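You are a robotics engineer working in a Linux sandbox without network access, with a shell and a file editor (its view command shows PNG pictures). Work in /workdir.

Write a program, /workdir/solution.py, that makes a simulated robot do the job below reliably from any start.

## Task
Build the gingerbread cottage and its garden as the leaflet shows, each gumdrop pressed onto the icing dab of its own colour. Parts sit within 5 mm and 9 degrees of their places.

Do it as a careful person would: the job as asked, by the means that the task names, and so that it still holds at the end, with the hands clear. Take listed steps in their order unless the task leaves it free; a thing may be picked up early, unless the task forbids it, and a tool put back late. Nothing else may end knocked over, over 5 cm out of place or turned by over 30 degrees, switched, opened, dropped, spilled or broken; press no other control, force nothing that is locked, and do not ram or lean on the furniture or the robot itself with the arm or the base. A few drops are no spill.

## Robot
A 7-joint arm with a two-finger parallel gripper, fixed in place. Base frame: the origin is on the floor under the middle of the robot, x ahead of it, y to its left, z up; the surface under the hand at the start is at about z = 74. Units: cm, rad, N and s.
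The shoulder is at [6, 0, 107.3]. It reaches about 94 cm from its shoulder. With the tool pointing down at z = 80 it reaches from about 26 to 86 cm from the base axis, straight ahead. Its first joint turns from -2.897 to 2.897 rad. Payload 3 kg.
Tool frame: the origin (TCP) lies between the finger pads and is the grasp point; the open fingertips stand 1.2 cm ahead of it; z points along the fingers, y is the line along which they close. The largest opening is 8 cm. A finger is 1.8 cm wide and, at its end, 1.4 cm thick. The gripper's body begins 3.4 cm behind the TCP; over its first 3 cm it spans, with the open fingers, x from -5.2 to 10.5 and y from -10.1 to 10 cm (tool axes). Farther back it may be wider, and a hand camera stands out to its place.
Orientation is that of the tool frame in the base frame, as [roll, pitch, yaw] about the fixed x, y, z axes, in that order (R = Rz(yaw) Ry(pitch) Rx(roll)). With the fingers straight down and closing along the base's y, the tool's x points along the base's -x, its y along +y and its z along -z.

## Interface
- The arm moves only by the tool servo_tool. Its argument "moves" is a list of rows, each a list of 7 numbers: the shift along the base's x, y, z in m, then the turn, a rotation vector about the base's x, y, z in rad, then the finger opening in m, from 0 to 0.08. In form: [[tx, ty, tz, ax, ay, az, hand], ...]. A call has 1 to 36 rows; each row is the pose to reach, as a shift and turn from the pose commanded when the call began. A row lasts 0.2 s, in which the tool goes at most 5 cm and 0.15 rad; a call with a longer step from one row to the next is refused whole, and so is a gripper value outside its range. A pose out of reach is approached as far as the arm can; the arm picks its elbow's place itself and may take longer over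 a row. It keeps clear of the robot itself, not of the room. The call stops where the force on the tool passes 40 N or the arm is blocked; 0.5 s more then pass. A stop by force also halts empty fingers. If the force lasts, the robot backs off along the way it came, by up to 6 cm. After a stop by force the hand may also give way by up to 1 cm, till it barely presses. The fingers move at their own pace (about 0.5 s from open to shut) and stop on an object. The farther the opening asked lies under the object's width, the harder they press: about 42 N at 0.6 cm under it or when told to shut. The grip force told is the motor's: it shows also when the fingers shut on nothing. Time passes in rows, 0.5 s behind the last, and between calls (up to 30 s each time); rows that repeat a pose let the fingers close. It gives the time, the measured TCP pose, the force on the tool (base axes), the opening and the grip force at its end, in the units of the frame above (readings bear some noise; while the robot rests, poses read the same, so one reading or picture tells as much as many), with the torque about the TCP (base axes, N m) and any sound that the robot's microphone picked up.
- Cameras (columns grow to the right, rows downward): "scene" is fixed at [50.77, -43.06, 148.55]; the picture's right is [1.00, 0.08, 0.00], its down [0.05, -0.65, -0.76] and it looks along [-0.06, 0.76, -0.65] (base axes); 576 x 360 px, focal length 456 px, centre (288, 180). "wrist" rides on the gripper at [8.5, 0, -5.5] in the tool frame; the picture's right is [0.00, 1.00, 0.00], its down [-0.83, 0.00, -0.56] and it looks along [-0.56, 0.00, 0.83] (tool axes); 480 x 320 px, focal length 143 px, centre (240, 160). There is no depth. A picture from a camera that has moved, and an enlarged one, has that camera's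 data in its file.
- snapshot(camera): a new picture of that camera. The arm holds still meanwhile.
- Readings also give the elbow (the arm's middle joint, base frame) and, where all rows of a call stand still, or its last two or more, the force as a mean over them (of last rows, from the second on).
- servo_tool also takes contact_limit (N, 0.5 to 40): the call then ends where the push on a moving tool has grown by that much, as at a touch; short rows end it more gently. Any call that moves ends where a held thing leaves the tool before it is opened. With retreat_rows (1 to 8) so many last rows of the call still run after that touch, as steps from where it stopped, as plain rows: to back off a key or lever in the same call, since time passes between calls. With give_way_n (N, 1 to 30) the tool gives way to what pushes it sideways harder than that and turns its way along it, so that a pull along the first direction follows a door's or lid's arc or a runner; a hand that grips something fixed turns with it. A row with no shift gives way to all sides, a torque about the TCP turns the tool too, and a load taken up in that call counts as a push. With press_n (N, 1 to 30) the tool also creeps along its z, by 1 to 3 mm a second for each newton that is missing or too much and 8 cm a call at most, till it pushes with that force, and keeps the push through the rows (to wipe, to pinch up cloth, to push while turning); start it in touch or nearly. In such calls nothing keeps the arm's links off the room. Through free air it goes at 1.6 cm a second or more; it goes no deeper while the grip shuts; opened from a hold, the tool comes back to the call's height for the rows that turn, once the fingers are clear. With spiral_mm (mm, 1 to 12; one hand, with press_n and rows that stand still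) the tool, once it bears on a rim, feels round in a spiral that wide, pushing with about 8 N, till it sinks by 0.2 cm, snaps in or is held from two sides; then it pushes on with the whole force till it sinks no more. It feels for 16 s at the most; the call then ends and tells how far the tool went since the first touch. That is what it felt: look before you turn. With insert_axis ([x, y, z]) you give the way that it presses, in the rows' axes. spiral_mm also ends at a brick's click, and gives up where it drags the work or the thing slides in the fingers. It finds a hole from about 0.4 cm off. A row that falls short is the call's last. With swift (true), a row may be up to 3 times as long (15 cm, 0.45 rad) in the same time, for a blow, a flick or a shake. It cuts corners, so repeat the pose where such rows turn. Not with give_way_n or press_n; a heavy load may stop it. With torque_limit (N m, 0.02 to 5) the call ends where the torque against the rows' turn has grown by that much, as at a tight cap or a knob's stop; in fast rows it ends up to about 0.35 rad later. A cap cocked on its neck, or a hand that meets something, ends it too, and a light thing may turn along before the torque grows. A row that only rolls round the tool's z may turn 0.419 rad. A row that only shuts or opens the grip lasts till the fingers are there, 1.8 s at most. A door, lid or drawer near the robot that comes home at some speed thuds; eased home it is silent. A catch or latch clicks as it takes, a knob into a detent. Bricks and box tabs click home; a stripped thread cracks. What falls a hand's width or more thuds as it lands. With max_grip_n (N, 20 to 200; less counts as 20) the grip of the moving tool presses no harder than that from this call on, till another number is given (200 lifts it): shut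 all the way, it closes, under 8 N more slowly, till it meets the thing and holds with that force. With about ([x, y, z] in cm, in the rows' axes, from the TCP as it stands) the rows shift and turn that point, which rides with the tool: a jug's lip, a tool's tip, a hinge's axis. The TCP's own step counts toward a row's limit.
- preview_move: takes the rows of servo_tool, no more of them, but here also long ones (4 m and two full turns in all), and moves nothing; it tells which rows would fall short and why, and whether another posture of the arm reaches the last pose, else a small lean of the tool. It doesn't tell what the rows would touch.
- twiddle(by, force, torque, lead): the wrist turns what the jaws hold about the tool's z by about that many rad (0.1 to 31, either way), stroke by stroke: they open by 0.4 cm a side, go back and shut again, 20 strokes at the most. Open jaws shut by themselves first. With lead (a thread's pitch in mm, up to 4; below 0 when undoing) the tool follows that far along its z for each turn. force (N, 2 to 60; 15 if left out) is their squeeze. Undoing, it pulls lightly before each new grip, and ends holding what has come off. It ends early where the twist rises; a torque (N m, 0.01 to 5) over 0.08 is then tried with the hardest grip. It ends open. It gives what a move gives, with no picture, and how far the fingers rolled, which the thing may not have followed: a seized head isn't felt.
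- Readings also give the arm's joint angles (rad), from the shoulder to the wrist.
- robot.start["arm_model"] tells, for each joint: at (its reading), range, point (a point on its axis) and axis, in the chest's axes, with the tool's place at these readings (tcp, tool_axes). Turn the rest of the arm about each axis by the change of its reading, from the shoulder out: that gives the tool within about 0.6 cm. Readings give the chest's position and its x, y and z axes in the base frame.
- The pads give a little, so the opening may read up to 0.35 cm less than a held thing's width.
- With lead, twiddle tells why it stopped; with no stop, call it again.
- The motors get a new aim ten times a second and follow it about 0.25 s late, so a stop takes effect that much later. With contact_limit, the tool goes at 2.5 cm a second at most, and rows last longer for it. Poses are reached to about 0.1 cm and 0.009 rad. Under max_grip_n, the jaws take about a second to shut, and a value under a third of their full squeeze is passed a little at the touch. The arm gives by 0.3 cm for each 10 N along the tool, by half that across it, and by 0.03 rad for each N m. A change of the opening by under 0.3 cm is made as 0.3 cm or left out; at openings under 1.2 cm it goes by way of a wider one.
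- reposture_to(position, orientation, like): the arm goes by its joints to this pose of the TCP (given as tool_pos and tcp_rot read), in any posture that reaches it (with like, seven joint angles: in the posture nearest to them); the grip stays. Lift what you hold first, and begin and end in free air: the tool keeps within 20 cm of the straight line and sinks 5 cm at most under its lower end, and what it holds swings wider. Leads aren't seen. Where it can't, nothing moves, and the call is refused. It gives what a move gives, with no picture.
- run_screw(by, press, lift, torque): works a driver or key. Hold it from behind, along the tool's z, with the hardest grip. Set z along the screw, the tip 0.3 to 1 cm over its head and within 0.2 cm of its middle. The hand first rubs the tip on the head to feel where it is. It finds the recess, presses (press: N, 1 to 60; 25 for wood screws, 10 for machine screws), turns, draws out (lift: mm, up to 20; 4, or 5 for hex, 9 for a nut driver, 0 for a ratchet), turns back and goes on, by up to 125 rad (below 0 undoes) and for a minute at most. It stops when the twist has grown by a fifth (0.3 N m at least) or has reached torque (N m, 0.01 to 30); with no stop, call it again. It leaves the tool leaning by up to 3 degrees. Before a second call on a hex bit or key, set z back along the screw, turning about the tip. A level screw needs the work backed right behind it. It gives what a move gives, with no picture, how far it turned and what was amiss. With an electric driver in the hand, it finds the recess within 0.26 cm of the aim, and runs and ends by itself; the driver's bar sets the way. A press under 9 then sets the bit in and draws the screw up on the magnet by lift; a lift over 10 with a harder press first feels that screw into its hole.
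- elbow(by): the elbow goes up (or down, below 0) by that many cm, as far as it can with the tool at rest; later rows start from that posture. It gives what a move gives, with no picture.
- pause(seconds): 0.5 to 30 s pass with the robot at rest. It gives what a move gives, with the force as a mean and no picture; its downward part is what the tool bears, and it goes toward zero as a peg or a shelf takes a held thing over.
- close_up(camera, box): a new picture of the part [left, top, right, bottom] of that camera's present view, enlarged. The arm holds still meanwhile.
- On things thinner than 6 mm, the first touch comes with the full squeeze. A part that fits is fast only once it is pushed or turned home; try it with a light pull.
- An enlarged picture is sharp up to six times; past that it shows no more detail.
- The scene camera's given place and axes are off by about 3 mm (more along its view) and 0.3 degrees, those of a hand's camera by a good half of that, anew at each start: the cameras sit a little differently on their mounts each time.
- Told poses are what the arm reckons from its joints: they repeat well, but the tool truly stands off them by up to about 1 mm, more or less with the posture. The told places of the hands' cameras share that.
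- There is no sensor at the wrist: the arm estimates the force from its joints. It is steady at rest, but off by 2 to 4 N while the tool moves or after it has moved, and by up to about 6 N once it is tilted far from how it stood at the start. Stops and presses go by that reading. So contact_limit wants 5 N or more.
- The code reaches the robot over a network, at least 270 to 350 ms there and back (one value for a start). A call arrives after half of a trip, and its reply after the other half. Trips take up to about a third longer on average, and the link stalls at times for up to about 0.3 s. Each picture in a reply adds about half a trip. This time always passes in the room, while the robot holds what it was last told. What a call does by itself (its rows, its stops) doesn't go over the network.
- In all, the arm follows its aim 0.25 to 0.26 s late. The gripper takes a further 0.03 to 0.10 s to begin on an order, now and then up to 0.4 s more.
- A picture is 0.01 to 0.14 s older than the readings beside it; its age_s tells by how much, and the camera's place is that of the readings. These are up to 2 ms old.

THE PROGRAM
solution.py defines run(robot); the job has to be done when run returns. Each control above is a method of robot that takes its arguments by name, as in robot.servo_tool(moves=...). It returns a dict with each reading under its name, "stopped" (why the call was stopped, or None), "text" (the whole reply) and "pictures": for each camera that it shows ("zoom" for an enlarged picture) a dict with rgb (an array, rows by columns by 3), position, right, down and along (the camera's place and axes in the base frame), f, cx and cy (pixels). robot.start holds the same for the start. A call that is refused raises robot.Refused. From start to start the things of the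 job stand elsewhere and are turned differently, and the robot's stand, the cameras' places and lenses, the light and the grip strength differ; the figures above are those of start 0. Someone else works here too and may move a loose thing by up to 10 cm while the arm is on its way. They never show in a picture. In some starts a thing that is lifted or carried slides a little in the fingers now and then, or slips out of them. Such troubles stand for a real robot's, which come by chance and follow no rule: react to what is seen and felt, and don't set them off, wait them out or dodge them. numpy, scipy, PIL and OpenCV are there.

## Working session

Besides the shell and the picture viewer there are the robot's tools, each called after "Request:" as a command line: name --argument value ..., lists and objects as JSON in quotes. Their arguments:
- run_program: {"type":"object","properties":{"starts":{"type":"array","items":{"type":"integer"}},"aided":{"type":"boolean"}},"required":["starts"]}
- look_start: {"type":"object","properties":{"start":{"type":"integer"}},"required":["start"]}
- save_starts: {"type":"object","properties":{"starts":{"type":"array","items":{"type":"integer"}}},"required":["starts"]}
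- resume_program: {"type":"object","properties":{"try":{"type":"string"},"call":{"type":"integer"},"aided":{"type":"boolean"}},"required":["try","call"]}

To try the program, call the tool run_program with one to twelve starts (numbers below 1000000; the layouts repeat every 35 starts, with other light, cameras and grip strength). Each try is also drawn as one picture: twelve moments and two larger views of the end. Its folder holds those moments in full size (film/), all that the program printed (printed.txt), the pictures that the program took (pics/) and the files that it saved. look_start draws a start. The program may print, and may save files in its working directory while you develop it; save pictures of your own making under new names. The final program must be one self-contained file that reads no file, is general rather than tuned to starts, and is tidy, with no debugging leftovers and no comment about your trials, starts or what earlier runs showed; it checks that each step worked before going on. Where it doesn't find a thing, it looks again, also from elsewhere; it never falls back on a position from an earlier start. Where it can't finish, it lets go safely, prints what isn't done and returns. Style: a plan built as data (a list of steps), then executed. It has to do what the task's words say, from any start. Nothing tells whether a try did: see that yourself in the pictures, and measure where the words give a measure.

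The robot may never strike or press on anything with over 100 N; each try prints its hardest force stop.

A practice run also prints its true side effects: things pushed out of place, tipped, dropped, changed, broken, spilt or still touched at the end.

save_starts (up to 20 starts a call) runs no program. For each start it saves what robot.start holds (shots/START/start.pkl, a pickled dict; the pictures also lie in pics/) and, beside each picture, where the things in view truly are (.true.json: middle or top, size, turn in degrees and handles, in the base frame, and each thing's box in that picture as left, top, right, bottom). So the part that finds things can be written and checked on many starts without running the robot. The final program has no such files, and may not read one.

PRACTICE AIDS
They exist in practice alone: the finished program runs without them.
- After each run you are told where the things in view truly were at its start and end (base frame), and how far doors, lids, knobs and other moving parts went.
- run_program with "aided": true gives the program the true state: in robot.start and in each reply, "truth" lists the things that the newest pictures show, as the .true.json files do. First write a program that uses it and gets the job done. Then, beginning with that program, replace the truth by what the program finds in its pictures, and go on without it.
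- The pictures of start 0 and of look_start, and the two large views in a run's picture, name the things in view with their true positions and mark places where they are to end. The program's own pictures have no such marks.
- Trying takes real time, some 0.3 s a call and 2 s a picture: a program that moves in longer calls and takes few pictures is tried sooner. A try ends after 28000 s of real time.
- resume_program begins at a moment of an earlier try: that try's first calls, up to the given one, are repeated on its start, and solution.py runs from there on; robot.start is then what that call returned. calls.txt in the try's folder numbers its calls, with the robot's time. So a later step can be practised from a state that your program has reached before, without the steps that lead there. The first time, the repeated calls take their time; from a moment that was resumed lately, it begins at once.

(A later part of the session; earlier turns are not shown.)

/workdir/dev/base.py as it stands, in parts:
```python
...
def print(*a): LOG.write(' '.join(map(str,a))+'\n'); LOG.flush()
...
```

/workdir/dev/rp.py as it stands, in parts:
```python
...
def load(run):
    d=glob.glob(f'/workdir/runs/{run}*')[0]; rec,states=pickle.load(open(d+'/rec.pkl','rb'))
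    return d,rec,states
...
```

Request:
run_program --starts '[160,136,167,133,140,134,162,159]' --aided true

```text
start 160: the program ran to its end; ended at 964 s after 451 calls; force stops 0; side effects: none; picture: runs/050_start160/film.png
truly, at the start (base frame, cm): iced cake board middle [51.3, 7.1, 75.1], turned 6.0 degrees; gingerbread side wall middle [61.2, 31.5, 78.2], turned -16.0 degrees; doorway gable middle [63.2, 38.8, 79.7], turned -16.0 degrees; gingerbread roof panel middle [43.2, 33.9, 75.0], turned 60.0 degrees; gingerbread fence middle [61.3, -15.8, 76.9], turned 7.0 degrees; gingerbread side wall middle [60.2, 27.9, 78.2], turned -16.0 degrees; window gable middle [62.2, 35.2, 79.7], turned -16.0 degrees; gingerbread roof panel middle [44.4, 53.5, 75.0], turned -65.0 degrees; gingerbread fence middle [61.7, -19.4, 76.9], turned 7.0 degrees; forked tree half middle [62.9, -30.1, 78.8], turned 7.0 degrees; pointed tree half middle [62.5, -26.6, 79.1], turned 7.0 degrees; red gingerbread door middle [62.1, -23.0, 77.3], turned 7.0 degrees; wafer roll middle [39.0, -15.4, 74.7], turned 160.0 degrees; red gumdrop middle [52.7, -14.1, 75.2], turned -43.0 degrees; yellow gumdrop middle [41.8, -32.2, 75.0], turned 91.0 degrees; green gumdrop middle [53.5, -21.5, 75.5], turned 174.0 degrees
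truly, at the end (base frame, cm): iced cake board middle [51.4, 7.1, 75.1], turned 6.0 degrees; doorway gable middle [47.0, 5.4, 80.9], turned -174.0 degrees; gingerbread roof panel middle [50.6, 10.6, 83.9], turned -174.0 degrees; gingerbread fence middle [53.6, -2.2, 77.1], turned -174.0 degrees; gingerbread roof panel middle [42.5, 9.7, 83.9], turned -174.0 degrees; gingerbread fence middle [42.3, -3.3, 77.1], turned 5.0 degrees; forked tree half middle [59.8, 13.5, 79.0], turned -174.0 degrees; pointed tree half middle [59.8, 13.5, 80.3], turned -84.0 degrees; wafer roll middle [46.5, 10.2, 86.6], turned 6.0 degrees; red gumdrop middle [54.4, 2.2, 77.2], turned 177.0 degrees; yellow gumdrop middle [58.6, 4.8, 77.2], turned -113.0 degrees; green gumdrop middle [59.6, -0.1, 77.2], turned -151.0 degrees; purple gumdrop middle [63.4, 3.1, 77.2], turned 106.0 degrees; leaflet middle [87.7, 2.5, 87.3], turned -83.0 degrees; narrow slotted block middle [62.1, -22.9, 75.0], turned -83.0 degrees; blue sweet tile middle [50.5, -23.5, 74.5], turned -90.0 degrees

start 136: the program ran to its end; ended at 853 s after 427 calls; force stops 0; side effects: none; picture: runs/050_start136/film.png
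truly, at the start (base frame, cm): iced cake board middle [47.2, 50.0, 75.1], turned -141.0 degrees; gingerbread side wall middle [31.4, 71.9, 78.2], turned 54.0 degrees; doorway gable middle [25.3, 76.4, 79.7], turned 54.0 degrees; gingerbread roof panel middle [19.3, 56.2, 75.0], turned -153.0 degrees; gingerbread fence middle [66.4, 39.5, 76.9], turned 54.0 degrees; gingerbread side wall middle [34.5, 69.6, 78.2], turned 54.0 degrees; window gable middle [28.4, 74.1, 79.7], turned 54.0 degrees; gingerbread roof panel middle [9.5, 80.0, 75.0], turned -59.0 degrees; gingerbread fence middle [69.3, 37.4, 76.9], turned 54.0 degrees; forked tree half middle [78.0, 31.0, 78.8], turned 54.0 degrees; pointed tree half middle [75.1, 33.2, 79.1], turned 54.0 degrees; red gingerbread door middle [72.2, 35.3, 77.3], turned 54.0 degrees; wafer roll middle [50.0, 28.5, 74.7], turned 141.0 degrees; red gumdrop middle [58.4, 18.5, 75.0], turned -94.0 degrees; yellow gumdrop middle [36.9, 33.2, 75.0], turned -132.0 degrees; green gumdrop middle [58.6, 10.7, 75.0], turned -22.0 degrees
truly, at the end (base frame, cm): iced cake board middle [47.3, 50.0, 75.1], turned -141.0 degrees; doorway gable middle [50.0, 53.8, 80.9], turned -141.0 degrees; gingerbread roof panel middle [49.9, 47.7, 83.9], turned -141.0 degrees; gingerbread fence middle [40.2, 56.6, 77.1], turned 40.0 degrees; gingerbread roof panel middle [56.1, 52.8, 83.9], turned -141.0 degrees; gingerbread fence middle [48.9, 63.7, 77.1], turned 40.0 degrees; forked tree half middle [43.8, 40.0, 79.0], turned 40.0 degrees; pointed tree half middle [43.8, 40.0, 80.3], turned 130.0 degrees; wafer roll middle [53.1, 50.2, 86.6], turned -141.0 degrees; red gumdrop middle [42.0, 52.5, 77.2], turned 51.0 degrees; yellow gumdrop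 middle [39.9, 47.9, 77.2], turned 163.0 degrees; green gumdrop middle [36.4, 51.4, 77.2], turned 62.0 degrees; purple gumdrop middle [35.0, 46.7, 77.2], turned -123.0 degrees

start 167: the program ran to its end; ended at 907 s after 435 calls; force stops 1, the hardest at 40 N; side effects: none; picture: runs/050_start167/film.png
truly, at the start (base frame, cm): iced cake board middle [45.8, 38.3, 75.1], turned -136.0 degrees; gingerbread side wall middle [31.0, 57.3, 78.2], turned 19.0 degrees; doorway gable middle [28.5, 64.5, 79.7], turned 19.0 degrees; gingerbread roof panel middle [20.5, 41.7, 75.0], turned 45.0 degrees; gingerbread fence middle [61.7, 31.1, 76.9], turned 42.0 degrees; gingerbread side wall middle [32.3, 53.7, 78.2], turned 19.0 degrees; window gable middle [29.8, 60.9, 79.7], turned 19.0 degrees; gingerbread roof panel middle [4.7, 50.5, 75.0], turned 55.0 degrees; gingerbread fence middle [64.1, 28.5, 76.9], turned 42.0 degrees; forked tree half middle [71.4, 20.4, 78.8], turned 42.0 degrees; pointed tree half middle [69.0, 23.1, 79.1], turned 42.0 degrees; red gingerbread door middle [66.5, 25.8, 77.3], turned 42.0 degrees; wafer roll middle [65.3, 9.0, 75.2], turned 135.0 degrees; red gumdrop middle [53.2, 9.8, 75.0], turned -15.0 degrees; yellow gumdrop middle [45.3, 8.4, 75.0], turned -62.0 degrees; green gumdrop middle [82.2, 15.9, 75.0], turned 156.0 degrees
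truly, at the end (base frame, cm): iced cake board middle [45.8, 38.3, 75.1], turned -136.0 degrees; gingerbread side wall middle [48.5, 36.0, 78.4], turned -46.0 degrees; doorway gable middle [48.3, 42.4, 80.9], turned -136.0 degrees; gingerbread roof panel middle [48.6, 36.2, 83.9], turned 44.0 degrees; gingerbread fence middle [38.3, 44.3, 77.1], turned -136.0 degrees; gingerbread roof panel middle [54.4, 41.8, 83.9], turned -136.0 degrees; gingerbread fence middle [46.4, 52.1, 77.1], turned -136.0 degrees; forked tree half middle [43.2, 28.1, 79.0], turned -136.0 degrees; pointed tree half middle [43.3, 28.1, 80.3], turned 133.0 degrees; wafer roll middle [51.6, 38.9, 86.6], turned 44.0 degrees; red gumdrop middle [40.4, 40.3, 77.2], turned -178.0 degrees; yellow gumdrop middle [38.7, 35.6, 77.2], turned -109.0 degrees; green gumdrop middle [34.9, 38.9, 77.2], turned -161.0 degrees; purple gumdrop middle [33.9, 34.0, 77.2], turned -71.0 degrees; wide slotted block middle [30.4, 59.1, 75.0], turned -71.0 degrees; leaflet middle [63.1, 60.8, 87.3], turned -40.0 degrees

start 133: the program ran to its end; ended at 745 s after 348 calls; force stops 0; side effects: none; picture: runs/050_start133/film.png
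truly, at the start (base frame, cm): iced cake board middle [54.3, 40.3, 75.1], turned -128.0 degrees; gingerbread side wall middle [44.6, 70.4, 78.2], turned 64.0 degrees; doorway gable middle [37.8, 73.7, 79.7], turned 64.0 degrees; gingerbread roof panel middle [32.1, 56.5, 75.0], turned 43.0 degrees; gingerbread fence middle [75.2, 34.3, 76.9], turned 80.0 degrees; gingerbread side wall middle [48.0, 68.7, 78.2], turned 64.0 degrees; window gable middle [41.2, 72.0, 79.7], turned 64.0 degrees; gingerbread roof panel middle [17.3, 68.6, 75.0], turned -42.0 degrees; gingerbread fence middle [78.8, 33.6, 76.9], turned 80.0 degrees; forked tree half middle [89.4, 31.7, 78.8], turned 80.0 degrees; pointed tree half middle [85.8, 32.4, 79.1], turned 80.0 degrees; red gingerbread door middle [82.3, 33.0, 77.3], turned 80.0 degrees; wafer roll middle [75.8, 6.7, 74.7], turned -8.0 degrees; red gumdrop middle [56.8, 16.0, 75.0], turned -138.0 degrees; yellow gumdrop middle [58.9, 19.5, 75.0], turned -62.0 degrees; green gumdrop middle [80.9, 15.1, 75.0], turned 5.0 degrees
truly, at the end (base frame, cm): iced cake board middle [54.3, 40.3, 75.1], turned -128.0 degrees; gingerbread side wall middle [57.2, 38.4, 78.4], turned 141.0 degrees; doorway gable middle [56.1, 44.7, 80.9], turned -129.0 degrees; gingerbread roof panel middle [57.4, 38.5, 83.9], turned 51.0 degrees; gingerbread fence middle [73.2, 33.9, 76.9], turned 57.0 degrees; gingerbread side wall middle [62.5, 44.9, 78.4], turned -39.0 degrees; window gable middle [63.6, 38.6, 80.9], turned 51.0 degrees; gingerbread roof panel middle [62.4, 44.8, 83.9], turned 51.0 degrees; gingerbread fence middle [53.2, 54.1, 77.1], turned -128.0 degrees; forked tree half middle [53.0, 29.8, 79.0], turned 51.0 degrees; pointed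 tree half middle [53.0, 29.8, 80.3], turned -39.0 degrees; red gingerbread door middle [55.5, 47.2, 77.5], turned -38.0 degrees; wafer roll middle [60.1, 41.5, 86.6], turned -129.0 degrees; red gumdrop middle [56.8, 16.0, 75.0], turned -138.0 degrees; yellow gumdrop middle [58.9, 19.5, 75.0], turned -62.0 degrees; green gumdrop middle [80.9, 15.1, 75.0], turned 5.0 degrees
Stopped because the fence can't be reached. Not done: fence, red gumdrop, yellow gumdrop, green gumdrop, purple gumdrop.

start 140: the program ran to its end; ended at 324 s after 159 calls; force stops 0; side effects: gb door broken; picture: runs/050_start140/film.png
truly, at the start (base frame, cm): iced cake board middle [46.5, 36.5, 75.1], turned -43.0 degrees; gingerbread side wall middle [35.7, 60.8, 78.2], turned 54.0 degrees; doorway gable middle [29.6, 65.3, 79.7], turned 54.0 degrees; gingerbread roof panel middle [21.5, 50.0, 75.0], turned -109.0 degrees; gingerbread fence middle [71.6, 34.4, 76.9], turned 36.0 degrees; gingerbread side wall middle [38.8, 58.6, 78.2], turned 54.0 degrees; window gable middle [32.7, 63.0, 79.7], turned 54.0 degrees; gingerbread roof panel middle [17.3, 73.9, 75.0], turned -48.0 degrees; gingerbread fence middle [73.8, 31.5, 76.9], turned 36.0 degrees; forked tree half middle [80.2, 22.8, 78.8], turned 36.0 degrees; pointed tree half middle [78.0, 25.7, 79.1], turned 36.0 degrees; red gingerbread door middle [75.9, 28.6, 77.3], turned 36.0 degrees; wafer roll middle [54.0, 9.5, 74.7], turned -9.0 degrees; red gumdrop middle [66.5, 38.8, 75.0], turned -114.0 degrees; yellow gumdrop middle [38.3, 21.2, 75.0], turned -45.0 degrees; green gumdrop middle [61.2, 20.7, 75.5], turned 50.0 degrees
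truly, at the end (base frame, cm): iced cake board middle [46.4, 36.5, 75.1], turned -43.0 degrees; gingerbread side wall middle [48.6, 39.3, 78.4], turned -133.0 degrees; doorway gable middle [42.2, 38.6, 80.9], turned 137.0 degrees; gingerbread roof panel middle [21.5, 50.0, 75.0], turned -109.0 degrees; gingerbread fence middle [71.6, 34.4, 76.9], turned 36.0 degrees; gingerbread side wall middle [42.4, 45.0, 78.4], turned -133.0 degrees; window gable middle [48.8, 45.6, 80.9], turned -43.0 degrees; gingerbread roof panel middle [17.3, 73.9, 75.0], turned -48.0 degrees; gingerbread fence middle [73.8, 31.5, 76.9], turned 36.0 degrees; forked tree half middle [80.2, 22.8, 78.8], turned 36.0 degrees; pointed tree half middle [78.0, 25.7, 79.1], turned 36.0 degrees; red gingerbread door middle [-346.5, -2376.4, -5997.5], turned -133.0 degrees; wafer roll middle [54.0, 9.5, 74.7], turned -9.0 degrees; red gumdrop middle [66.5, 38.8, 75.0], turned -114.0 degrees; yellow gumdrop middle [38.3, 21.2, 75.0], turned -45.0 degrees; green gumdrop middle [61.2, 20.7, 75.5], turned 50.0 degrees
Stopped because something broke. Not done: door, roof, roof, wafer, forked tree, pointed tree, fence, fence, red gumdrop, yellow gumdrop, green gumdrop, purple gumdrop.

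start 134: the program ran to its end; ended at 876 s after 421 calls; force stops 0; side effects: none; picture: runs/050_start134/film.png
truly, at the start (base frame, cm): iced cake board middle [42.7, 39.1, 75.1], turned -46.0 degrees; gingerbread side wall middle [34.2, 66.9, 78.2], turned 62.0 degrees; doorway gable middle [27.5, 70.5, 79.7], turned 62.0 degrees; gingerbread roof panel middle [21.5, 50.8, 75.0], turned 50.0 degrees; gingerbread fence middle [67.0, 31.6, 76.9], turned 41.0 degrees; gingerbread side wall middle [37.6, 65.1, 78.2], turned 62.0 degrees; window gable middle [30.9, 68.7, 79.7], turned 62.0 degrees; gingerbread roof panel middle [8.6, 60.7, 75.0], turned -85.0 degrees; gingerbread fence middle [69.3, 28.8, 76.9], turned 41.0 degrees; forked tree half middle [76.3, 20.6, 78.8], turned 41.0 degrees; pointed tree half middle [74.0, 23.4, 79.1], turned 41.0 degrees; red gingerbread door middle [71.7, 26.1, 77.3], turned 41.0 degrees; wafer roll middle [60.0, 3.0, 74.7], turned 44.0 degrees; red gumdrop middle [36.7, 23.0, 75.0], turned 171.0 degrees; yellow gumdrop middle [58.0, 23.4, 75.3], turned 86.0 degrees; green gumdrop middle [62.3, 41.0, 75.0], turned -10.0 degrees
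truly, at the end (base frame, cm): iced cake board middle [42.8, 39.1, 75.1], turned -46.0 degrees; gingerbread side wall middle [45.1, 41.8, 78.4], turned -136.0 degrees; doorway gable middle [38.7, 41.5, 80.9], turned 134.0 degrees; gingerbread roof panel middle [39.1, 47.6, 83.9], turned -46.0 degrees; gingerbread fence middle [36.8, 31.6, 77.1], turned 134.0 degrees; gingerbread side wall middle [39.2, 47.9, 78.4], turned -136.0 degrees; window gable middle [45.6, 48.2, 80.9], turned -46.0 degrees; gingerbread roof panel middle [44.9, 41.9, 83.9], turned -46.0 degrees; gingerbread fence middle [28.9, 39.7, 77.1], turned 134.0 degrees; forked tree half middle [53.0, 36.6, 79.0], turned 134.0 degrees; pointed tree half middle [53.0, 36.6, 80.3], turned 44.0 degrees; red gingerbread door middle [36.1, 41.1, 77.5], turned -135.0 degrees; wafer roll middle [42.1, 44.8, 86.6], turned -46.0 degrees; red gumdrop middle [40.8, 33.7, 77.2], turned -175.0 degrees; yellow gumdrop middle [45.5, 32.0, 77.2], turned -147.0 degrees; green gumdrop middle [42.3, 28.2, 77.2], turned 64.0 degrees

start 162: the program ran to its end; ended at 663 s after 355 calls; force stops 0; side effects: none; picture: runs/050_start162/film.png
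truly, at the start (base frame, cm): iced cake board middle [48.2, 36.4, 75.1], turned 54.0 degrees; gingerbread side wall middle [35.0, 61.7, 78.2], turned 41.0 degrees; doorway gable middle [30.0, 67.4, 79.7], turned 41.0 degrees; gingerbread roof panel middle [23.7, 44.9, 75.0], turned -71.0 degrees; gingerbread fence middle [68.4, 28.3, 76.9], turned 38.0 degrees; gingerbread side wall middle [37.5, 58.8, 78.2], turned 41.0 degrees; window gable middle [32.5, 64.5, 79.7], turned 41.0 degrees; gingerbread roof panel middle [13.8, 70.3, 75.0], turned -114.0 degrees; gingerbread fence middle [70.6, 25.5, 76.9], turned 38.0 degrees; forked tree half middle [77.3, 17.0, 78.8], turned 38.0 degrees; pointed tree half middle [75.1, 19.8, 79.1], turned 38.0 degrees; red gingerbread door middle [72.8, 22.6, 77.3], turned 38.0 degrees; wafer roll middle [62.8, 1.0, 74.7], turned 66.0 degrees; red gumdrop middle [79.3, 8.1, 75.0], turned 76.0 degrees; yellow gumdrop middle [64.1, 13.4, 75.5], turned 104.0 degrees; green gumdrop middle [58.2, 12.1, 75.2], turned -70.0 degrees
truly, at the end (base frame, cm): iced cake board middle [48.2, 36.4, 75.1], turned 54.0 degrees; gingerbread side wall middle [45.2, 38.2, 78.4], turned 144.0 degrees; doorway gable middle [46.6, 32.0, 80.9], turned -126.0 degrees; gingerbread roof panel middle [40.4, 31.5, 83.9], turned -126.0 degrees; gingerbread fence middle [68.4, 28.2, 76.9], turned 39.0 degrees; gingerbread side wall middle [40.3, 31.4, 78.4], turned -36.0 degrees; window gable middle [38.9, 37.6, 80.9], turned 54.0 degrees; gingerbread roof panel middle [45.2, 38.1, 83.9], turned 54.0 degrees; gingerbread fence middle [50.0, 22.7, 77.1], turned 54.0 degrees; forked tree half middle [49.0, 46.9, 79.0], turned -126.0 degrees; pointed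 tree half middle [49.0, 46.9, 80.3], turned -36.0 degrees; red gingerbread door middle [47.4, 29.4, 77.5], turned 144.0 degrees; wafer roll middle [42.7, 34.8, 86.6], turned 54.0 degrees; red gumdrop middle [79.3, 8.1, 75.0], turned 76.0 degrees; yellow gumdrop middle [64.1, 13.4, 75.5], turned 104.0 degrees; green gumdrop middle [58.2, 12.1, 75.2], turned -70.0 degrees
Stopped because the arm was stopped on its way (fell short). Not done: fence, fence, red gumdrop, yellow gumdrop, green gumdrop, purple gumdrop.
The hand couldn't withdraw: the arm was stopped on its way (fell short).

start 159: the program ran to its end; ended at 697 s after 320 calls; force stops 0; side effects: gb fence0 broken; picture: runs/050_start159/film.png
truly, at the start (base frame, cm): iced cake board middle [39.3, 48.5, 75.1], turned 136.0 degrees; gingerbread side wall middle [19.0, 66.4, 78.2], turned 63.0 degrees; doorway gable middle [12.2, 69.8, 79.7], turned 63.0 degrees; gingerbread roof panel middle [12.7, 45.1, 75.0], turned -141.0 degrees; gingerbread fence middle [65.1, 39.9, 76.9], turned 17.0 degrees; gingerbread side wall middle [22.3, 64.6, 78.2], turned 63.0 degrees; window gable middle [15.6, 68.1, 79.7], turned 63.0 degrees; gingerbread roof panel middle [-5.7, 71.0, 75.0], turned 92.0 degrees; gingerbread fence middle [66.2, 36.5, 76.9], turned 17.0 degrees; forked tree half middle [69.4, 26.2, 78.8], turned 17.0 degrees; pointed tree half middle [68.4, 29.6, 79.1], turned 17.0 degrees; red gingerbread door middle [67.3, 33.0, 77.3], turned 17.0 degrees; wafer roll middle [37.0, 22.4, 74.7], turned 144.0 degrees; red gumdrop middle [38.0, 13.8, 75.0], turned 7.0 degrees; yellow gumdrop middle [33.1, 33.1, 75.0], turned -24.0 degrees; green gumdrop middle [43.5, 13.2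, 75.0], turned 123.0 degrees
truly, at the end (base frame, cm): iced cake board middle [39.3, 48.5, 75.1], turned 136.0 degrees; doorway gable middle [43.4, 46.4, 80.9], turned -44.0 degrees; gingerbread roof panel middle [37.2, 45.7, 83.9], turned 136.0 degrees; gingerbread fence middle [137.9, -1877.4, -5997.9], turned 17.0 degrees; gingerbread side wall middle [43.2, 40.0, 78.4], turned -134.0 degrees; window gable middle [36.8, 39.5, 80.9], turned 136.0 degrees; gingerbread roof panel middle [43.0, 40.0, 83.9], turned 136.0 degrees; gingerbread fence middle [53.1, 48.3, 77.1], turned 136.0 degrees; forked tree half middle [29.0, 50.8, 79.0], turned 136.0 degrees; pointed tree half middle [29.1, 50.7, 80.3], turned 46.0 degrees; wafer roll middle [40.1, 42.9, 86.6], turned -44.0 degrees; red gumdrop middle [38.0, 13.8, 75.0], turned 7.0 degrees; yellow gumdrop middle [33.1, 33.1, 75.0], turned -24.0 degrees; green gumdrop middle [43.5, 13.2, 75.0], turned 123.0 degrees; purple gumdrop middle [26.0, 40.1, 75.0], turned 179.0 degrees; leaflet middle [51.0, 74.4, 87.3], turned -47.0 degrees
Stopped because something broke. Not done: fence, red gumdrop, yellow gumdrop, green gumdrop, purple gumdrop.
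```

```bash
cd /workdir && python3 dev/sum.py 050; tail -22 runs/050_start140/log.txt | cut -c1-200; echo; tail -12 runs/050_start159/log.txt | cut -c1-200; echo; tail -25 runs/050_start162/log.txt | cut -c1-200
```

```text
050_start133: |18 wal es |47 wal <58 wall has slipped out of fingers><59 STOP  the held thing left the tool; t>es |92 win es |114 doo es |137 doo es |169 roo es |188 roo es(0.24 r0.01) |207 waf <213 wafer has been moved>es(0.28 r0.02) |235 for <246 forked tree can't be reached>es |275 poi es |296 fen ees |329 fen <331 fence can't be reached><334 fence can't be reached><337 fence can't be reached><340 fence can't be reached><343 fence can't be reached><346 fence can't be reached> END 348
   PRINTED: Stopped because the fence can't be reached. Not done: fence, red gumdrop, yellow gumdrop, green gumdrop, purple gumdrop.
050_start134: |18 wal es |48 wal es |77 win es |98 doo es |121 doo es |150 roo es |170 roo es |189 waf es |210 for es |238 poi es |259 fen es |287 fen es |316 red es! |341 yel es! |368 gre es! |394 pur es! END 421
050_start136: |17 wal es |47 wal es |76 win es |98 doo es |120 doo g0.17es |151 roo es |170 roo es |190 waf es |211 for es |239 poi es |260 fen es |288 fen es |316 red es! |342 yel es! |369 gre es! |397 pur ~0.2~0.2es! END 427
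050_start140: |19 wal es |49 wal es |78 win es |99 doo es |120 doo e<149  heard: crash>S<156 door isn't where it should be> END 159
   PRINTED: Stopped because something broke. Not done: door, roof, roof, wafer, forked tree, pointed tree, fence, fence, red gumdrop, yellow gumdrop, green gumdrop, purple gumdrop.
050_start159: |17 wal es |46 wal g0.10es |76 win es |97 doo es |120 doo es |150 roo ~0.8~0.8es |171 roo ~0.4~0.4es |190 waf es |210 for Gg0.60es |238 poi es |259 fen g0.14es |288 fen <298  heard: crash>es<318 fence isn't where it should be> END 320
   PRINTED: Stopped because something broke. Not done: fence, red gumdrop, yellow gumdrop, green gumdrop, purple gumdrop.
050_start160: |18 wal es |48 wal es |78 win es |101 doo es |125 doo es |155 roo es |175 roo ~1.0~1.0es |195 waf es |215 for es |244 poi es |265 fen es |294 fen Gg0.23es |326 red es.31! |356 yel es! |386 gre es! |416 pur es! END 451
050_start162: |17 wal es |46 wal es |78 win es |99 doo es |121 doo es |150 roo es |171 roo ~0.1es |190 waf es |210 for es |239 poi es |260 fen es<295 arm was stopped on its way (fell short)><305 arm was stopped on its way (fell short)><315 arm was stopped on its way (fell short)><325 arm was stopped on its way (fell short)><335 arm was stopped on its way (fell short)><345 arm was stopped on its way (fell short)> END 355
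   PRINTED: Stopped because the arm was stopped on its way (fell short). Not done: fence, fence, red gumdrop, yellow gumdrop, green gumdrop, purple gumdrop.
The hand couldn't withdraw: the arm was stopped on its way (fell short).
050_start167: |17 wal es |46 wal es |75 win es |98 doo es |120 doo es |148 roo ~0.7~0.7es |167 roo es |187 waf es |206 for es |236 poi ~0.5~0.5es |257 fen <268 fence can't be reached>es |298 fen es |327 red es! |354 yel es! |380 gre es! |408 pur es!<433 STOP  the force on the tool passed it> END 435
122 refit small rack 0.961 [0.117 -0.024 0.006] [-0.0 -0.0 0.005]
122 choose door 2.093 [0.645 0.0 5.547] 0.149 -0.989
127 refit door 1.0 [-0.08 0.074 -0.001] [-0.004 -0.0 0.002]
131 gripped 0.59 7.2
135 refit board 0.827 [-0.108 0.005 0.034] [-0.0 -0.0 0.002]
135 site [-0.013 0.0 0.0 -0.0] 0.769
135 sight True 0.0 0.983 [-0.0 -0.013 -0.0] [-0.0 -0.001 -0.001 0.008]
138 site [-0.067 -0.032 0.01 0.0] 1.0
138 sight True 0.0 1.0 [0.0 -0.01 -0.001] [0.0 0.001 -0.001 0.003]
141 gauge None 0.015 [-0.3 0.5 1.0]
144 site [-0.068 0.0 0.0 0.0] 0.167
144 sight True 0.0 1.0 [0.001 -0.004 0.001] [0.0 0.0 -0.0 -0.013]
148 site [0.0 0.0 0.0 0.0] 0.0
148 sight True 0.0 0.8 [0.0 0.002 -0.001] [0.0 0.0 -0.0 -0.018]
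148 entry [-0.045 0.089 0.05] 0.115
149 SOUND heard: crash
149 STOP stopped in row 8: the force on the tool changed by as much as was asked; the commanded pose now lies [-1.0, -0.2, 0.5]
149 stage STOP -0.328 -0.3 [-1.242 -0.057 0.173]
153 refit board 0.933 [0.029 -0.121 -0.028] [0.0 0.0 -0.005]
156 refit board 0.971 [-0.045 -0.025 -0.002] [0.0 0.0 0.0]
156 trouble the door isn't where it should be
159 END clock 323.8

301 sight True 0.0 0.0 [0.0 0.0 0.0] [0.0 0.0 0.0 0.0]
304 gauge None 0.009 [-3.8 0.0 -2.7]
307 site [0.013 0.031 0.001 0.002] 1.0
307 sight True 0.0 0.0 [-0.0 -0.0 -0.001] [-0.0 0.0 0.0 -0.082]
311 site [-0.019 -0.044 0.0 0.0] 0.667
311 sight True 0.0 0.0 [-0.0 0.0 -0.001] [-0.0 0.0 0.0 -0.076]
311 entry [-0.008 -0.035 0.018] 0.059
312 stage None 0.028 0.5 [0.071 -0.009 0.036]
316 refit board 0.842 [0.016 0.048 0.011] [-0.0 0.0 0.007]
318 refit board 1.0 [-0.025 0.068 -0.002] [0.0 -0.0 0.002]
318 trouble the fence isn't where it should be
320 END clock 696.8

295 trouble the arm was stopped on its way (fell short)
298 short [-0.389 0.642 0.998 2.039 2.398 -0.56 -3.663] [7.021 -10.747 -16.969]
301 short [-0.389 0.637 1.014 2.051 2.365 -0.565 -3.663] [6.821 -10.527 -16.759]
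304 short [-0.417 0.641 1.059 2.075 2.316 -0.565 -3.656] [6.551 -10.237 -16.449]
305 trouble the arm was stopped on its way (fell short)
308 short [-0.431 0.609 1.087 2.096 2.306 -0.564 -3.663] [6.241 -9.947 -15.389]
311 short [-0.447 0.611 1.119 2.117 2.265 -0.562 -3.658] [6.061 -9.767 -15.199]
314 short [-0.457 0.606 1.14 2.136 2.238 -0.557 -3.663] [5.761 -9.487 -15.009]
315 trouble the arm was stopped on its way (fell short)
318 short [-0.492 0.583 1.19 2.161 2.217 -0.557 -3.663] [5.481 -9.257 -13.929]
321 short [-0.499 0.59 1.213 2.171 2.187 -0.567 -3.663] [5.231 -9.057 -13.779]
324 short [-0.503 0.579 1.229 2.19 2.155 -0.562 -3.662] [4.961 -8.797 -13.639]
325 trouble the arm was stopped on its way (fell short)
328 short [-0.546 0.574 1.295 2.22 2.11 -0.572 -3.643] [4.701 -8.537 -12.589]
331 short [-0.546 0.56 1.304 2.236 2.093 -0.562 -3.653] [4.451 -8.287 -12.449]
334 short [-0.555 0.572 1.328 2.248 2.054 -0.576 -3.646] [4.251 -8.127 -12.339]
335 trouble the arm was stopped on its way (fell short)
338 short [-0.583 0.545 1.367 2.267 2.047 -0.569 -3.658] [3.941 -7.867 -11.419]
341 short [-0.597 0.548 1.395 2.29 2.007 -0.569 -3.648] [3.701 -7.677 -11.329]
344 short [-0.602 0.538 1.405 2.304 1.99 -0.557 -3.658] [3.531 -7.397 -11.219]
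345 trouble the arm was stopped on its way (fell short)
348 short [-0.63 0.522 1.443 2.311 1.991 -0.565 -3.639] [-2.082 -1.164 -14.1]
351 short [-0.634 0.524 1.447 2.311 1.993 -0.569 -3.643] [-2.092 -1.134 -13.99]
354 short [-0.634 0.524 1.452 2.311 1.997 -0.571 -3.643] [-2.172 -1.074 -13.9]
355 END clock 662.4
```

```bash
cd /workdir && sed -n '/^288 ===/,/^301/p' runs/050_start159/log.txt | cut -c1-200; sed -n '290,302p' runs/050_start159/calls.txt | cut -c1-200;  echo; tail -12 runs/050_start167/log.txt | cut -c1-200; echo;  sed -n '/^260 ===/,/^298/p' runs/050_start162/log.txt | cut -c1-200; echo; sed -n '/^235 ===/,/^275/p' runs/050_start133/log.txt | cut -c1-200; tail -30 runs/050_start133/log.txt | head -14| cut -c1-200; cat dev/rp.py dev/v1.py
```

```text
288 === STEP fence clock 624.0
290 spot small rack 0.68 [0.0 -0.25 -0.002]
290 refit small rack 0.952 [-0.02 0.04 0.002] [-0.0 0.0 -0.012]
290 choose fence 1.036 [-0.919 0.0 3.548] 0.565 0.825
294 refit fence 1.0 [0.077 0.092 0.006] [-0.005 0.001 -0.002]
298 SOUND heard: crash
298 gripped 0.57 19.4
301 refit board 0.803 [-0.179 -0.064 -0.008] [-0.0 0.0 -0.009]
290 629.1 s close_up
291 640.3 s servo_tool
292 641.6 s servo_tool
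293 647.9 s servo_tool
294 648.3 s close_up
295 649.8 s servo_tool
296 651.7 s servo_tool
297 652.9 s servo_tool
298 654.9 s servo_tool
299 656.6 s servo_tool
300 662.9 s servo_tool
301 663.2 s close_up
302 666.0 s servo_tool

422 sight True 0.0 1.0 [0.011 -0.004 0.027] [0.0 0.009 0.0 0.0]
422 entry [0.024 -0.08 0.054] 0.106
423 stage None 0.031 1.4 [0.043 -0.162 0.01]
427 refit board 1.0 [-0.018 -0.067 0.014] [-0.0 -0.0 -0.002]
427 examine 1.0 [-0.022 -0.034 0.004] [0.002 -0.003 -0.003]
427 inspect 0.043 0.005
431 press 0.0 0.3 [0.1 -2.7 10.5] 0.058
432 press 0.0 0.45 [-0.2 -2.6 13.2] 0.038
433 SOUND heard: snap
433 STOP stopped in row 2: the force on the tool passed its limit at 40 N (the readings are from after the st [-2.8, -3.5, 7.0]
433 press 0.0 0.6 [-2.8 -3.5 7.0] -0.062
435 END clock 907.0

260 === STEP fence clock 516.4
262 spot small rack 0.722 [0.0 0.25 -0.007]
262 refit small rack 0.946 [-0.179 -0.002 0.007] [0.0 0.0 0.009]
262 choose fence 0.679 [0.88 -0.0 3.92] -0.435 0.9
266 refit fence 0.919 [-0.045 0.119 -0.003] [0.006 -0.0 -0.003]
270 gripped 0.61 4.7
273 refit board 1.0 [0.196 -0.02 -0.01] [0.0 0.0 -0.004]
273 site [-0.068 -0.001 -0.003 -0.0] 1.0
273 sight True 0.0 0.881 [-0.005 -0.005 -0.008] [-0.001 -0.002 0.0 -0.165]
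276 gauge None -0.045 [-0.8 -1.8 0.0]
279 site [0.065 0.041 0.021 -0.0] 0.779
279 sight True 0.0 0.946 [-0.007 -0.002 -0.011] [0.001 -0.003 -0.001 -0.145]
283 site [-0.01 -0.041 0.007 0.0] 1.0
283 sight True 0.0 0.974 [-0.008 -0.001 -0.014] [0.001 -0.004 -0.001 -0.14]
283 entry [-0.012 -0.0 -0.034] 0.038
284 stage None -0.034 -0.9 [-0.082 0.185 0.074]
288 short [-0.351 0.682 0.939 1.986 2.449 -0.578 -3.651] [-3.414 1.571 -5.932]
291 short [-0.353 0.672 0.944 1.998 2.436 -0.571 -3.658] [-3.514 1.541 -5.832]
294 short [-0.356 0.67 0.949 2.005 2.423 -0.571 -3.662] [-3.604 1.511 -5.842]
295 trouble the arm was stopped on its way (fell short)
298 short [-0.389 0.642 0.998 2.039 2.398 -0.56 -3.663] [7.021 -10.747 -16.969]

235 === STEP forked tree clock 496.0
237 spot small rack 0.673 [0.0 0.0 0.0]
237 refit small rack 0.935 [-0.003 -0.006 -0.0] [0.0 0.0 -0.001]
241 refit small rack 0.728 [-0.018 0.0 -0.008] [0.0 -0.0 -0.0]
241 drag [-3.425 2.404 0.008] [-0.0 -0.0 -0.4] [0.0 7.2 2.2] 0.15
246 trouble the forked tree can't be reached
249 spot small rack 0.68 [0.0 0.0 0.0]
249 refit small rack 0.935 [-0.035 0.042 0.001] [0.0 0.0 0.015]
249 choose forked tree 0.296 [0.089 -0.0 7.487] -0.296 0.955
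253 refit forked tree 0.918 [-0.062 0.061 -0.008] [-0.002 0.0 0.005]
257 gripped 0.59 8.3
260 refit board 0.968 [0.09 0.011 0.001] [0.0 -0.0 -0.0]
260 site [-0.023 -0.031 -0.001 0.0] 1.0
260 sight True 0.0 0.907 [0.001 0.003 0.002] [-0.0 0.001 -0.001 0.029]
263 gauge None 0.063 [-1.4 -0.7 1.8]
266 site [-0.018 -0.029 0.007 -0.0] 0.979
266 sight True 0.0 0.939 [-0.0 0.003 -0.001] [-0.006 0.003 -0.006 0.003]
270 site [-0.002 -0.014 0.0 -0.0] 1.0
270 sight True 0.0 0.938 [0.001 0.003 0.002] [-0.005 0.002 -0.006 -0.008]
270 entry [-0.005 -0.026 0.049] 0.058
271 stage None 0.039 -0.6 [0.092 0.099 -0.069]
275 refit board 0.988 [-0.022 -0.018 -0.001] [-0.0 -0.0 0.0]
320 site [-0.208 -0.006 -0.008 -0.0] 1.0
320 sight True 0.0 0.936 [-0.003 -0.006 0.004] [0.002 -0.0 -0.001 -0.126]
320 entry [-0.204 0.058 0.009] 0.22
324 site [-0.01 -0.019 0.003 0.0] 1.0
324 sight True 0.0 0.888 [-0.002 -0.007 0.004] [0.002 0.0 -0.0 -0.119]
324 entry [0.033 -0.013 0.017] 0.063
325 stage None 0.026 -1.7 [-0.014 -0.084 -0.025]
329 refit board 1.0 [0.016 -0.034 0.026] [-0.0 -0.0 -0.001]
329 examine 0.97 [0.039 0.059 -0.1] [0.017 0.006 -0.001]
329 inspect 0.114 0.018
329 === STEP fence clock 694.5
331 spot small rack 0.729 [0.0 0.0 -0.001]
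331 refit small rack 0.952 [-0.004 -0.0 0.001] [-0.0 0.0 0.015]
331 trouble the fence can't be reached
from lib import *
import json, os
def load(run):
    d=glob.glob(f'/workdir/runs/{run}*')[0]; rec,states=pickle.load(open(d+'/rec.pkl','rb'))
    return d,rec,states
def reply(d,rec,n):
    rep=dict(rec[n][2])
    if n==0: rep['pictures']={k:dict(p,rgb=np.array(Image.open(f'{d}/pics/000_{k}.png').convert('RGB'))) for k,p in rep['pictures'].items()}
    elif rec[n][0]=='close_up':
        f=sorted(glob.glob(d+'/pics/*_zoom.png'),key=lambda f:int(os.path.basename(f).split('_')[0]))[sum(x[0]=='close_up' for x in rec[:n])]
        rep['pictures']={'zoom':dict(rep['pictures']['zoom'],rgb=np.array(Image.open(f).convert('RGB')))}
    return rep
class Diverged(Exception): pass
class Replay:
    Refused=ValueError
    def __init__(s,run,n=0): s.d,s.rec,s.states=load(run); s.n=n; s.start=reply(s.d,s.rec,0)
    def __getattr__(s,k):
        def g(**kw):
            s.n+=1
            if s.n>=len(s.rec) or s.rec[s.n][0]!=k: raise Diverged(s.n)
            return reply(s.d,s.rec,s.n)
        return g
def _f(x):
    if isinstance(x,(np.ndarray,np.floating,float)): return str(np.round(x,3).tolist()).replace(', ',' ')
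    return str(x)
def builder(run,n,quiet=False):
    """Builder at the step that began at or before call n"""
    r=Replay(run); n0=max(k for k in r.states if k<=n); r.n=n0; b=Builder(r)
    idx,things,b.camera.white,b.camera.amend,aim,b.arm.opening=r.states[n0]
    for t,(nm_,c,l) in zip(b.things,things): t.carrier=None if c is None else b.things[c]; t.local=l
    b.arm.read([x for x in r.rec[:n0+1] if x[0]!='close_up'][-1][2]); b.arm.aim=aim
    b.note=(lambda *a:None) if quiet else lambda *a:print(r.n,*map(_f,a))
    return b,r,PLAN[idx]
_C={}
def at(run,n,quiet=True):
    """Builder in the state just after picture n, and that view"""
    if run not in _C: r=Replay(run); _C[run]=(r,pickle.load(open(r.d+'/shots.pkl','rb')))
    r,shots=_C[run]; b=Builder(r); things,held,b.hold,b.camera.white,b.camera.amend,b.arm.aim,gap=shots[n]; r.n=n
    for t,(nm_,c,l) in zip(b.things,things): t.carrier=None if c is None else b.things[c]; t.local=l
    b.held=None if held is None else b.things[held]; b.arm.read([x for x in r.rec[:n+1] if 'joint angles' in x[2]][-1][2]); b.arm.gap=gap
    b.note=(lambda *a:None) if quiet else lambda *a:print(r.n,*map(_f,a))
    return b,View(reply(r.d,r.rec,n)['pictures']['zoom'],b.camera.white,b.camera.amend,gap)
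def shots(run):
    d=glob.glob(f'/workdir/runs/{run}*')[0]; return pickle.load(open(d+'/shots.pkl','rb'))
from rp import *
def show(run,ns,cols=4,scale=.8,k=1):
    S=shots(run); ims=[]; tags=[]
    for n in ns:
        nx=min([m for m in S if m>n] or [n]); b,v=at(run,n); b2,_=at(run,nx); items=[]
        if b.held:
            i=b.things.index(b.held); same=b2.held is not None and b2.things.index(b2.held)==i
            items.append((b.held.shape,v.tool@(b2.hold if same else b.hold),b.blockers(b.held)))
        items.append((b.board.shape,b2.board.T,b.blockers(b.board)))
        for t in b2.things[2:]:
            if t is not b2.held and t.T is not None and not(b.held and b.things.index(b.held)==b2.things.index(t)) and np.linalg.norm((t.T-v.tool)[:2,3])<4 and t.kind!='rack': items.append((t.shape,t.T,b2.blockers(t)))
        ims.append(overlay(v,items,k) if OV else np.clip(v.rgb*200,0,255).astype(np.uint8)); tags.append(n)
    sheet(ims,cols,tags,scale)
OV=True
if __name__=='__main__':
    run=sys.argv[1]; a=sys.argv[2:]
    if 'raw' in a: OV=False; a.remove('raw')
    S=sorted(shots(run)); ns=[]
    for x in a:
        if '-' in x: lo,hi=map(int,x.split('-')); ns+=[n for n in S if lo<=n<=hi]
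        else: ns.append(int(x))
    show(run,ns,cols=min(4,len(ns)) if len(ns)>4 else 2,scale=.75 if len(ns)>4 else 1.3)
```

```bash
cd /workdir/dev && python3 v1.py 050_start140 135 138 144 148 && python3 - <<'E'
from rp import *
d,rec,st=load('050_start159')
for n in range(291,300):
    k,kw,r=rec[n]
    if k=='servo_tool': print(n,len(kw['moves']),np.round(kw['moves'][-1],4),r['finger_gap'],r['finger_force'],r['contact_force'],r['tool_pos'],r['clock'])
for t in rec[294][2]['truth']:
    if 'fence' in t['name']: print(t)
d,rec,st=load('050_start162')
for n in range(266,290):
    k,kw,r=rec[n]
    if 'joint angles' in r: print(n,k,len(kw.get('moves',[])),r['joint angles'],r['tool_pos'],str(r['stopped'])[:50])
E
```

```text
291 1 [0. 0. 0. 0. 0. 0. 0.] 0.0 24.2 [-1.1, 0.0, -1.5] [64.13, 38.9, 97.07] 640.3
292 1 [0.    0.    0.    0.    0.    0.    0.015] 1.5 0.1 [-1.2, 0.0, -1.6] [64.13, 38.9, 97.07] 641.6
293 27 [ 0.     0.007 -0.152 -0.122 -0.3    1.367  0.015] 1.5 0.0 [-0.7, 0.6, -1.0] [64.18, 39.62, 81.89] 647.9
295 2 [ 0.     0.001 -0.015 -0.001  0.    -0.003  0.015] 1.5 0.1 [-0.4, 0.4, -0.7] [64.2, 39.72, 80.31] 649.8
296 5 [ 0.    -0.    -0.02   0.     0.     0.     0.015] 1.5 0.1 [-0.9, -1.0, -1.2] [64.18, 39.7, 78.25] 651.7
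297 1 [0.   0.   0.   0.   0.   0.   0.01] 0.99 0.0 [-1.9, -0.1, -3.2] [64.19, 39.67, 78.28] 652.9
298 1 [0.    0.    0.    0.    0.    0.    0.005] 0.57 19.4 [-1.8, 0.1, -2.9] [64.2, 39.67, 78.28] 654.9
299 4 [0.    0.    0.035 0.    0.    0.    0.005] 0.57 18.9 [-0.4, 0.3, -3.0] [64.22, 39.62, 81.8] 656.6
{'name': 'gingerbread fence', 'centre': [65.1, 40.0, 76.9], 'size': [6.0, 0.6, 4.2], 'yaw': 17.0, 'tilt': 0, 'foot_top_z': [74.8, 79.0]}
{'name': 'gingerbread fence', 'centre': [53.1, 48.3, 77.1], 'size': [6.0, 0.6, 4.2], 'yaw': 136.0, 'tilt': 0, 'foot_top_z': [75.0, 79.2]}
267 servo_tool 2 [0.288, 0.712, 0.129, 1.92, 0.513, 0.094, -0.808] [69.94, 24.91, 80.64] None
268 servo_tool 5 [0.271, 0.761, 0.15, 1.897, 0.511, 0.066, -0.822] [69.99, 24.89, 78.67] None
269 servo_tool 1 [0.271, 0.761, 0.15, 1.897, 0.511, 0.065, -0.822] [69.98, 24.89, 78.65] None
270 servo_tool 1 [0.271, 0.761, 0.15, 1.897, 0.511, 0.065, -0.822] [69.98, 24.89, 78.66] None
271 servo_tool 4 [0.325, 0.674, 0.093, 1.93, 0.559, 0.126, -0.833] [69.91, 24.87, 82.19] None
272 servo_tool 12 [-0.213, -0.005, 0.763, 2.58, 1.33, 0.211, -1.669] [49.46, 21.71, 92.88] None
274 servo_tool 8 [-0.152, 0.443, 0.721, 2.389, 1.573, -0.084, -2.077] [50.42, 21.35, 82.05] None
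275 servo_tool 3 [-0.105, 0.475, 0.668, 2.337, 1.744, -0.08, -2.257] [50.41, 21.39, 81.01] None
276 servo_tool 7 [-0.017, 0.489, 0.571, 2.302, 1.868, -0.049, -2.377] [50.43, 21.32, 79.86] None
277 servo_tool 2 [-0.051, 0.48, 0.609, 2.318, 1.817, -0.061, -2.328] [50.37, 21.27, 80.38] None
280 servo_tool 1 [0.096, 0.4, 0.429, 2.337, 2.14, 0.099, -2.608] [49.46, 21.88, 80.99] None
281 servo_tool 2 [0.113, 0.415, 0.408, 2.328, 2.162, 0.106, -2.634] [49.44, 21.83, 80.37] None
284 servo_tool 12 [-0.042, 0.52, 0.623, 2.3, 1.864, -0.105, -2.363] [49.34, 21.79, 79.24] None
285 servo_tool 1 [-0.042, 0.52, 0.623, 2.3, 1.864, -0.105, -2.363] [49.34, 21.79, 79.24] None
286 servo_tool 4 [-0.428, 0.63, 1.045, 2.283, 1.881, -0.349, -2.487] [49.36, 21.75, 83.23] None
287 elbow 0 [-0.375, 0.593, 0.977, 2.251, 2.023, -0.309, -2.616] [49.34, 21.75, 83.23] None
288 servo_tool 26 [-0.351, 0.682, 0.939, 1.986, 2.449, -0.578, -3.651] [50.92, 21.09, 86.0] None
289 elbow 0 [-0.351, 0.681, 0.941, 1.986, 2.449, -0.578, -3.648] [50.9, 21.12, 86.04] None
```

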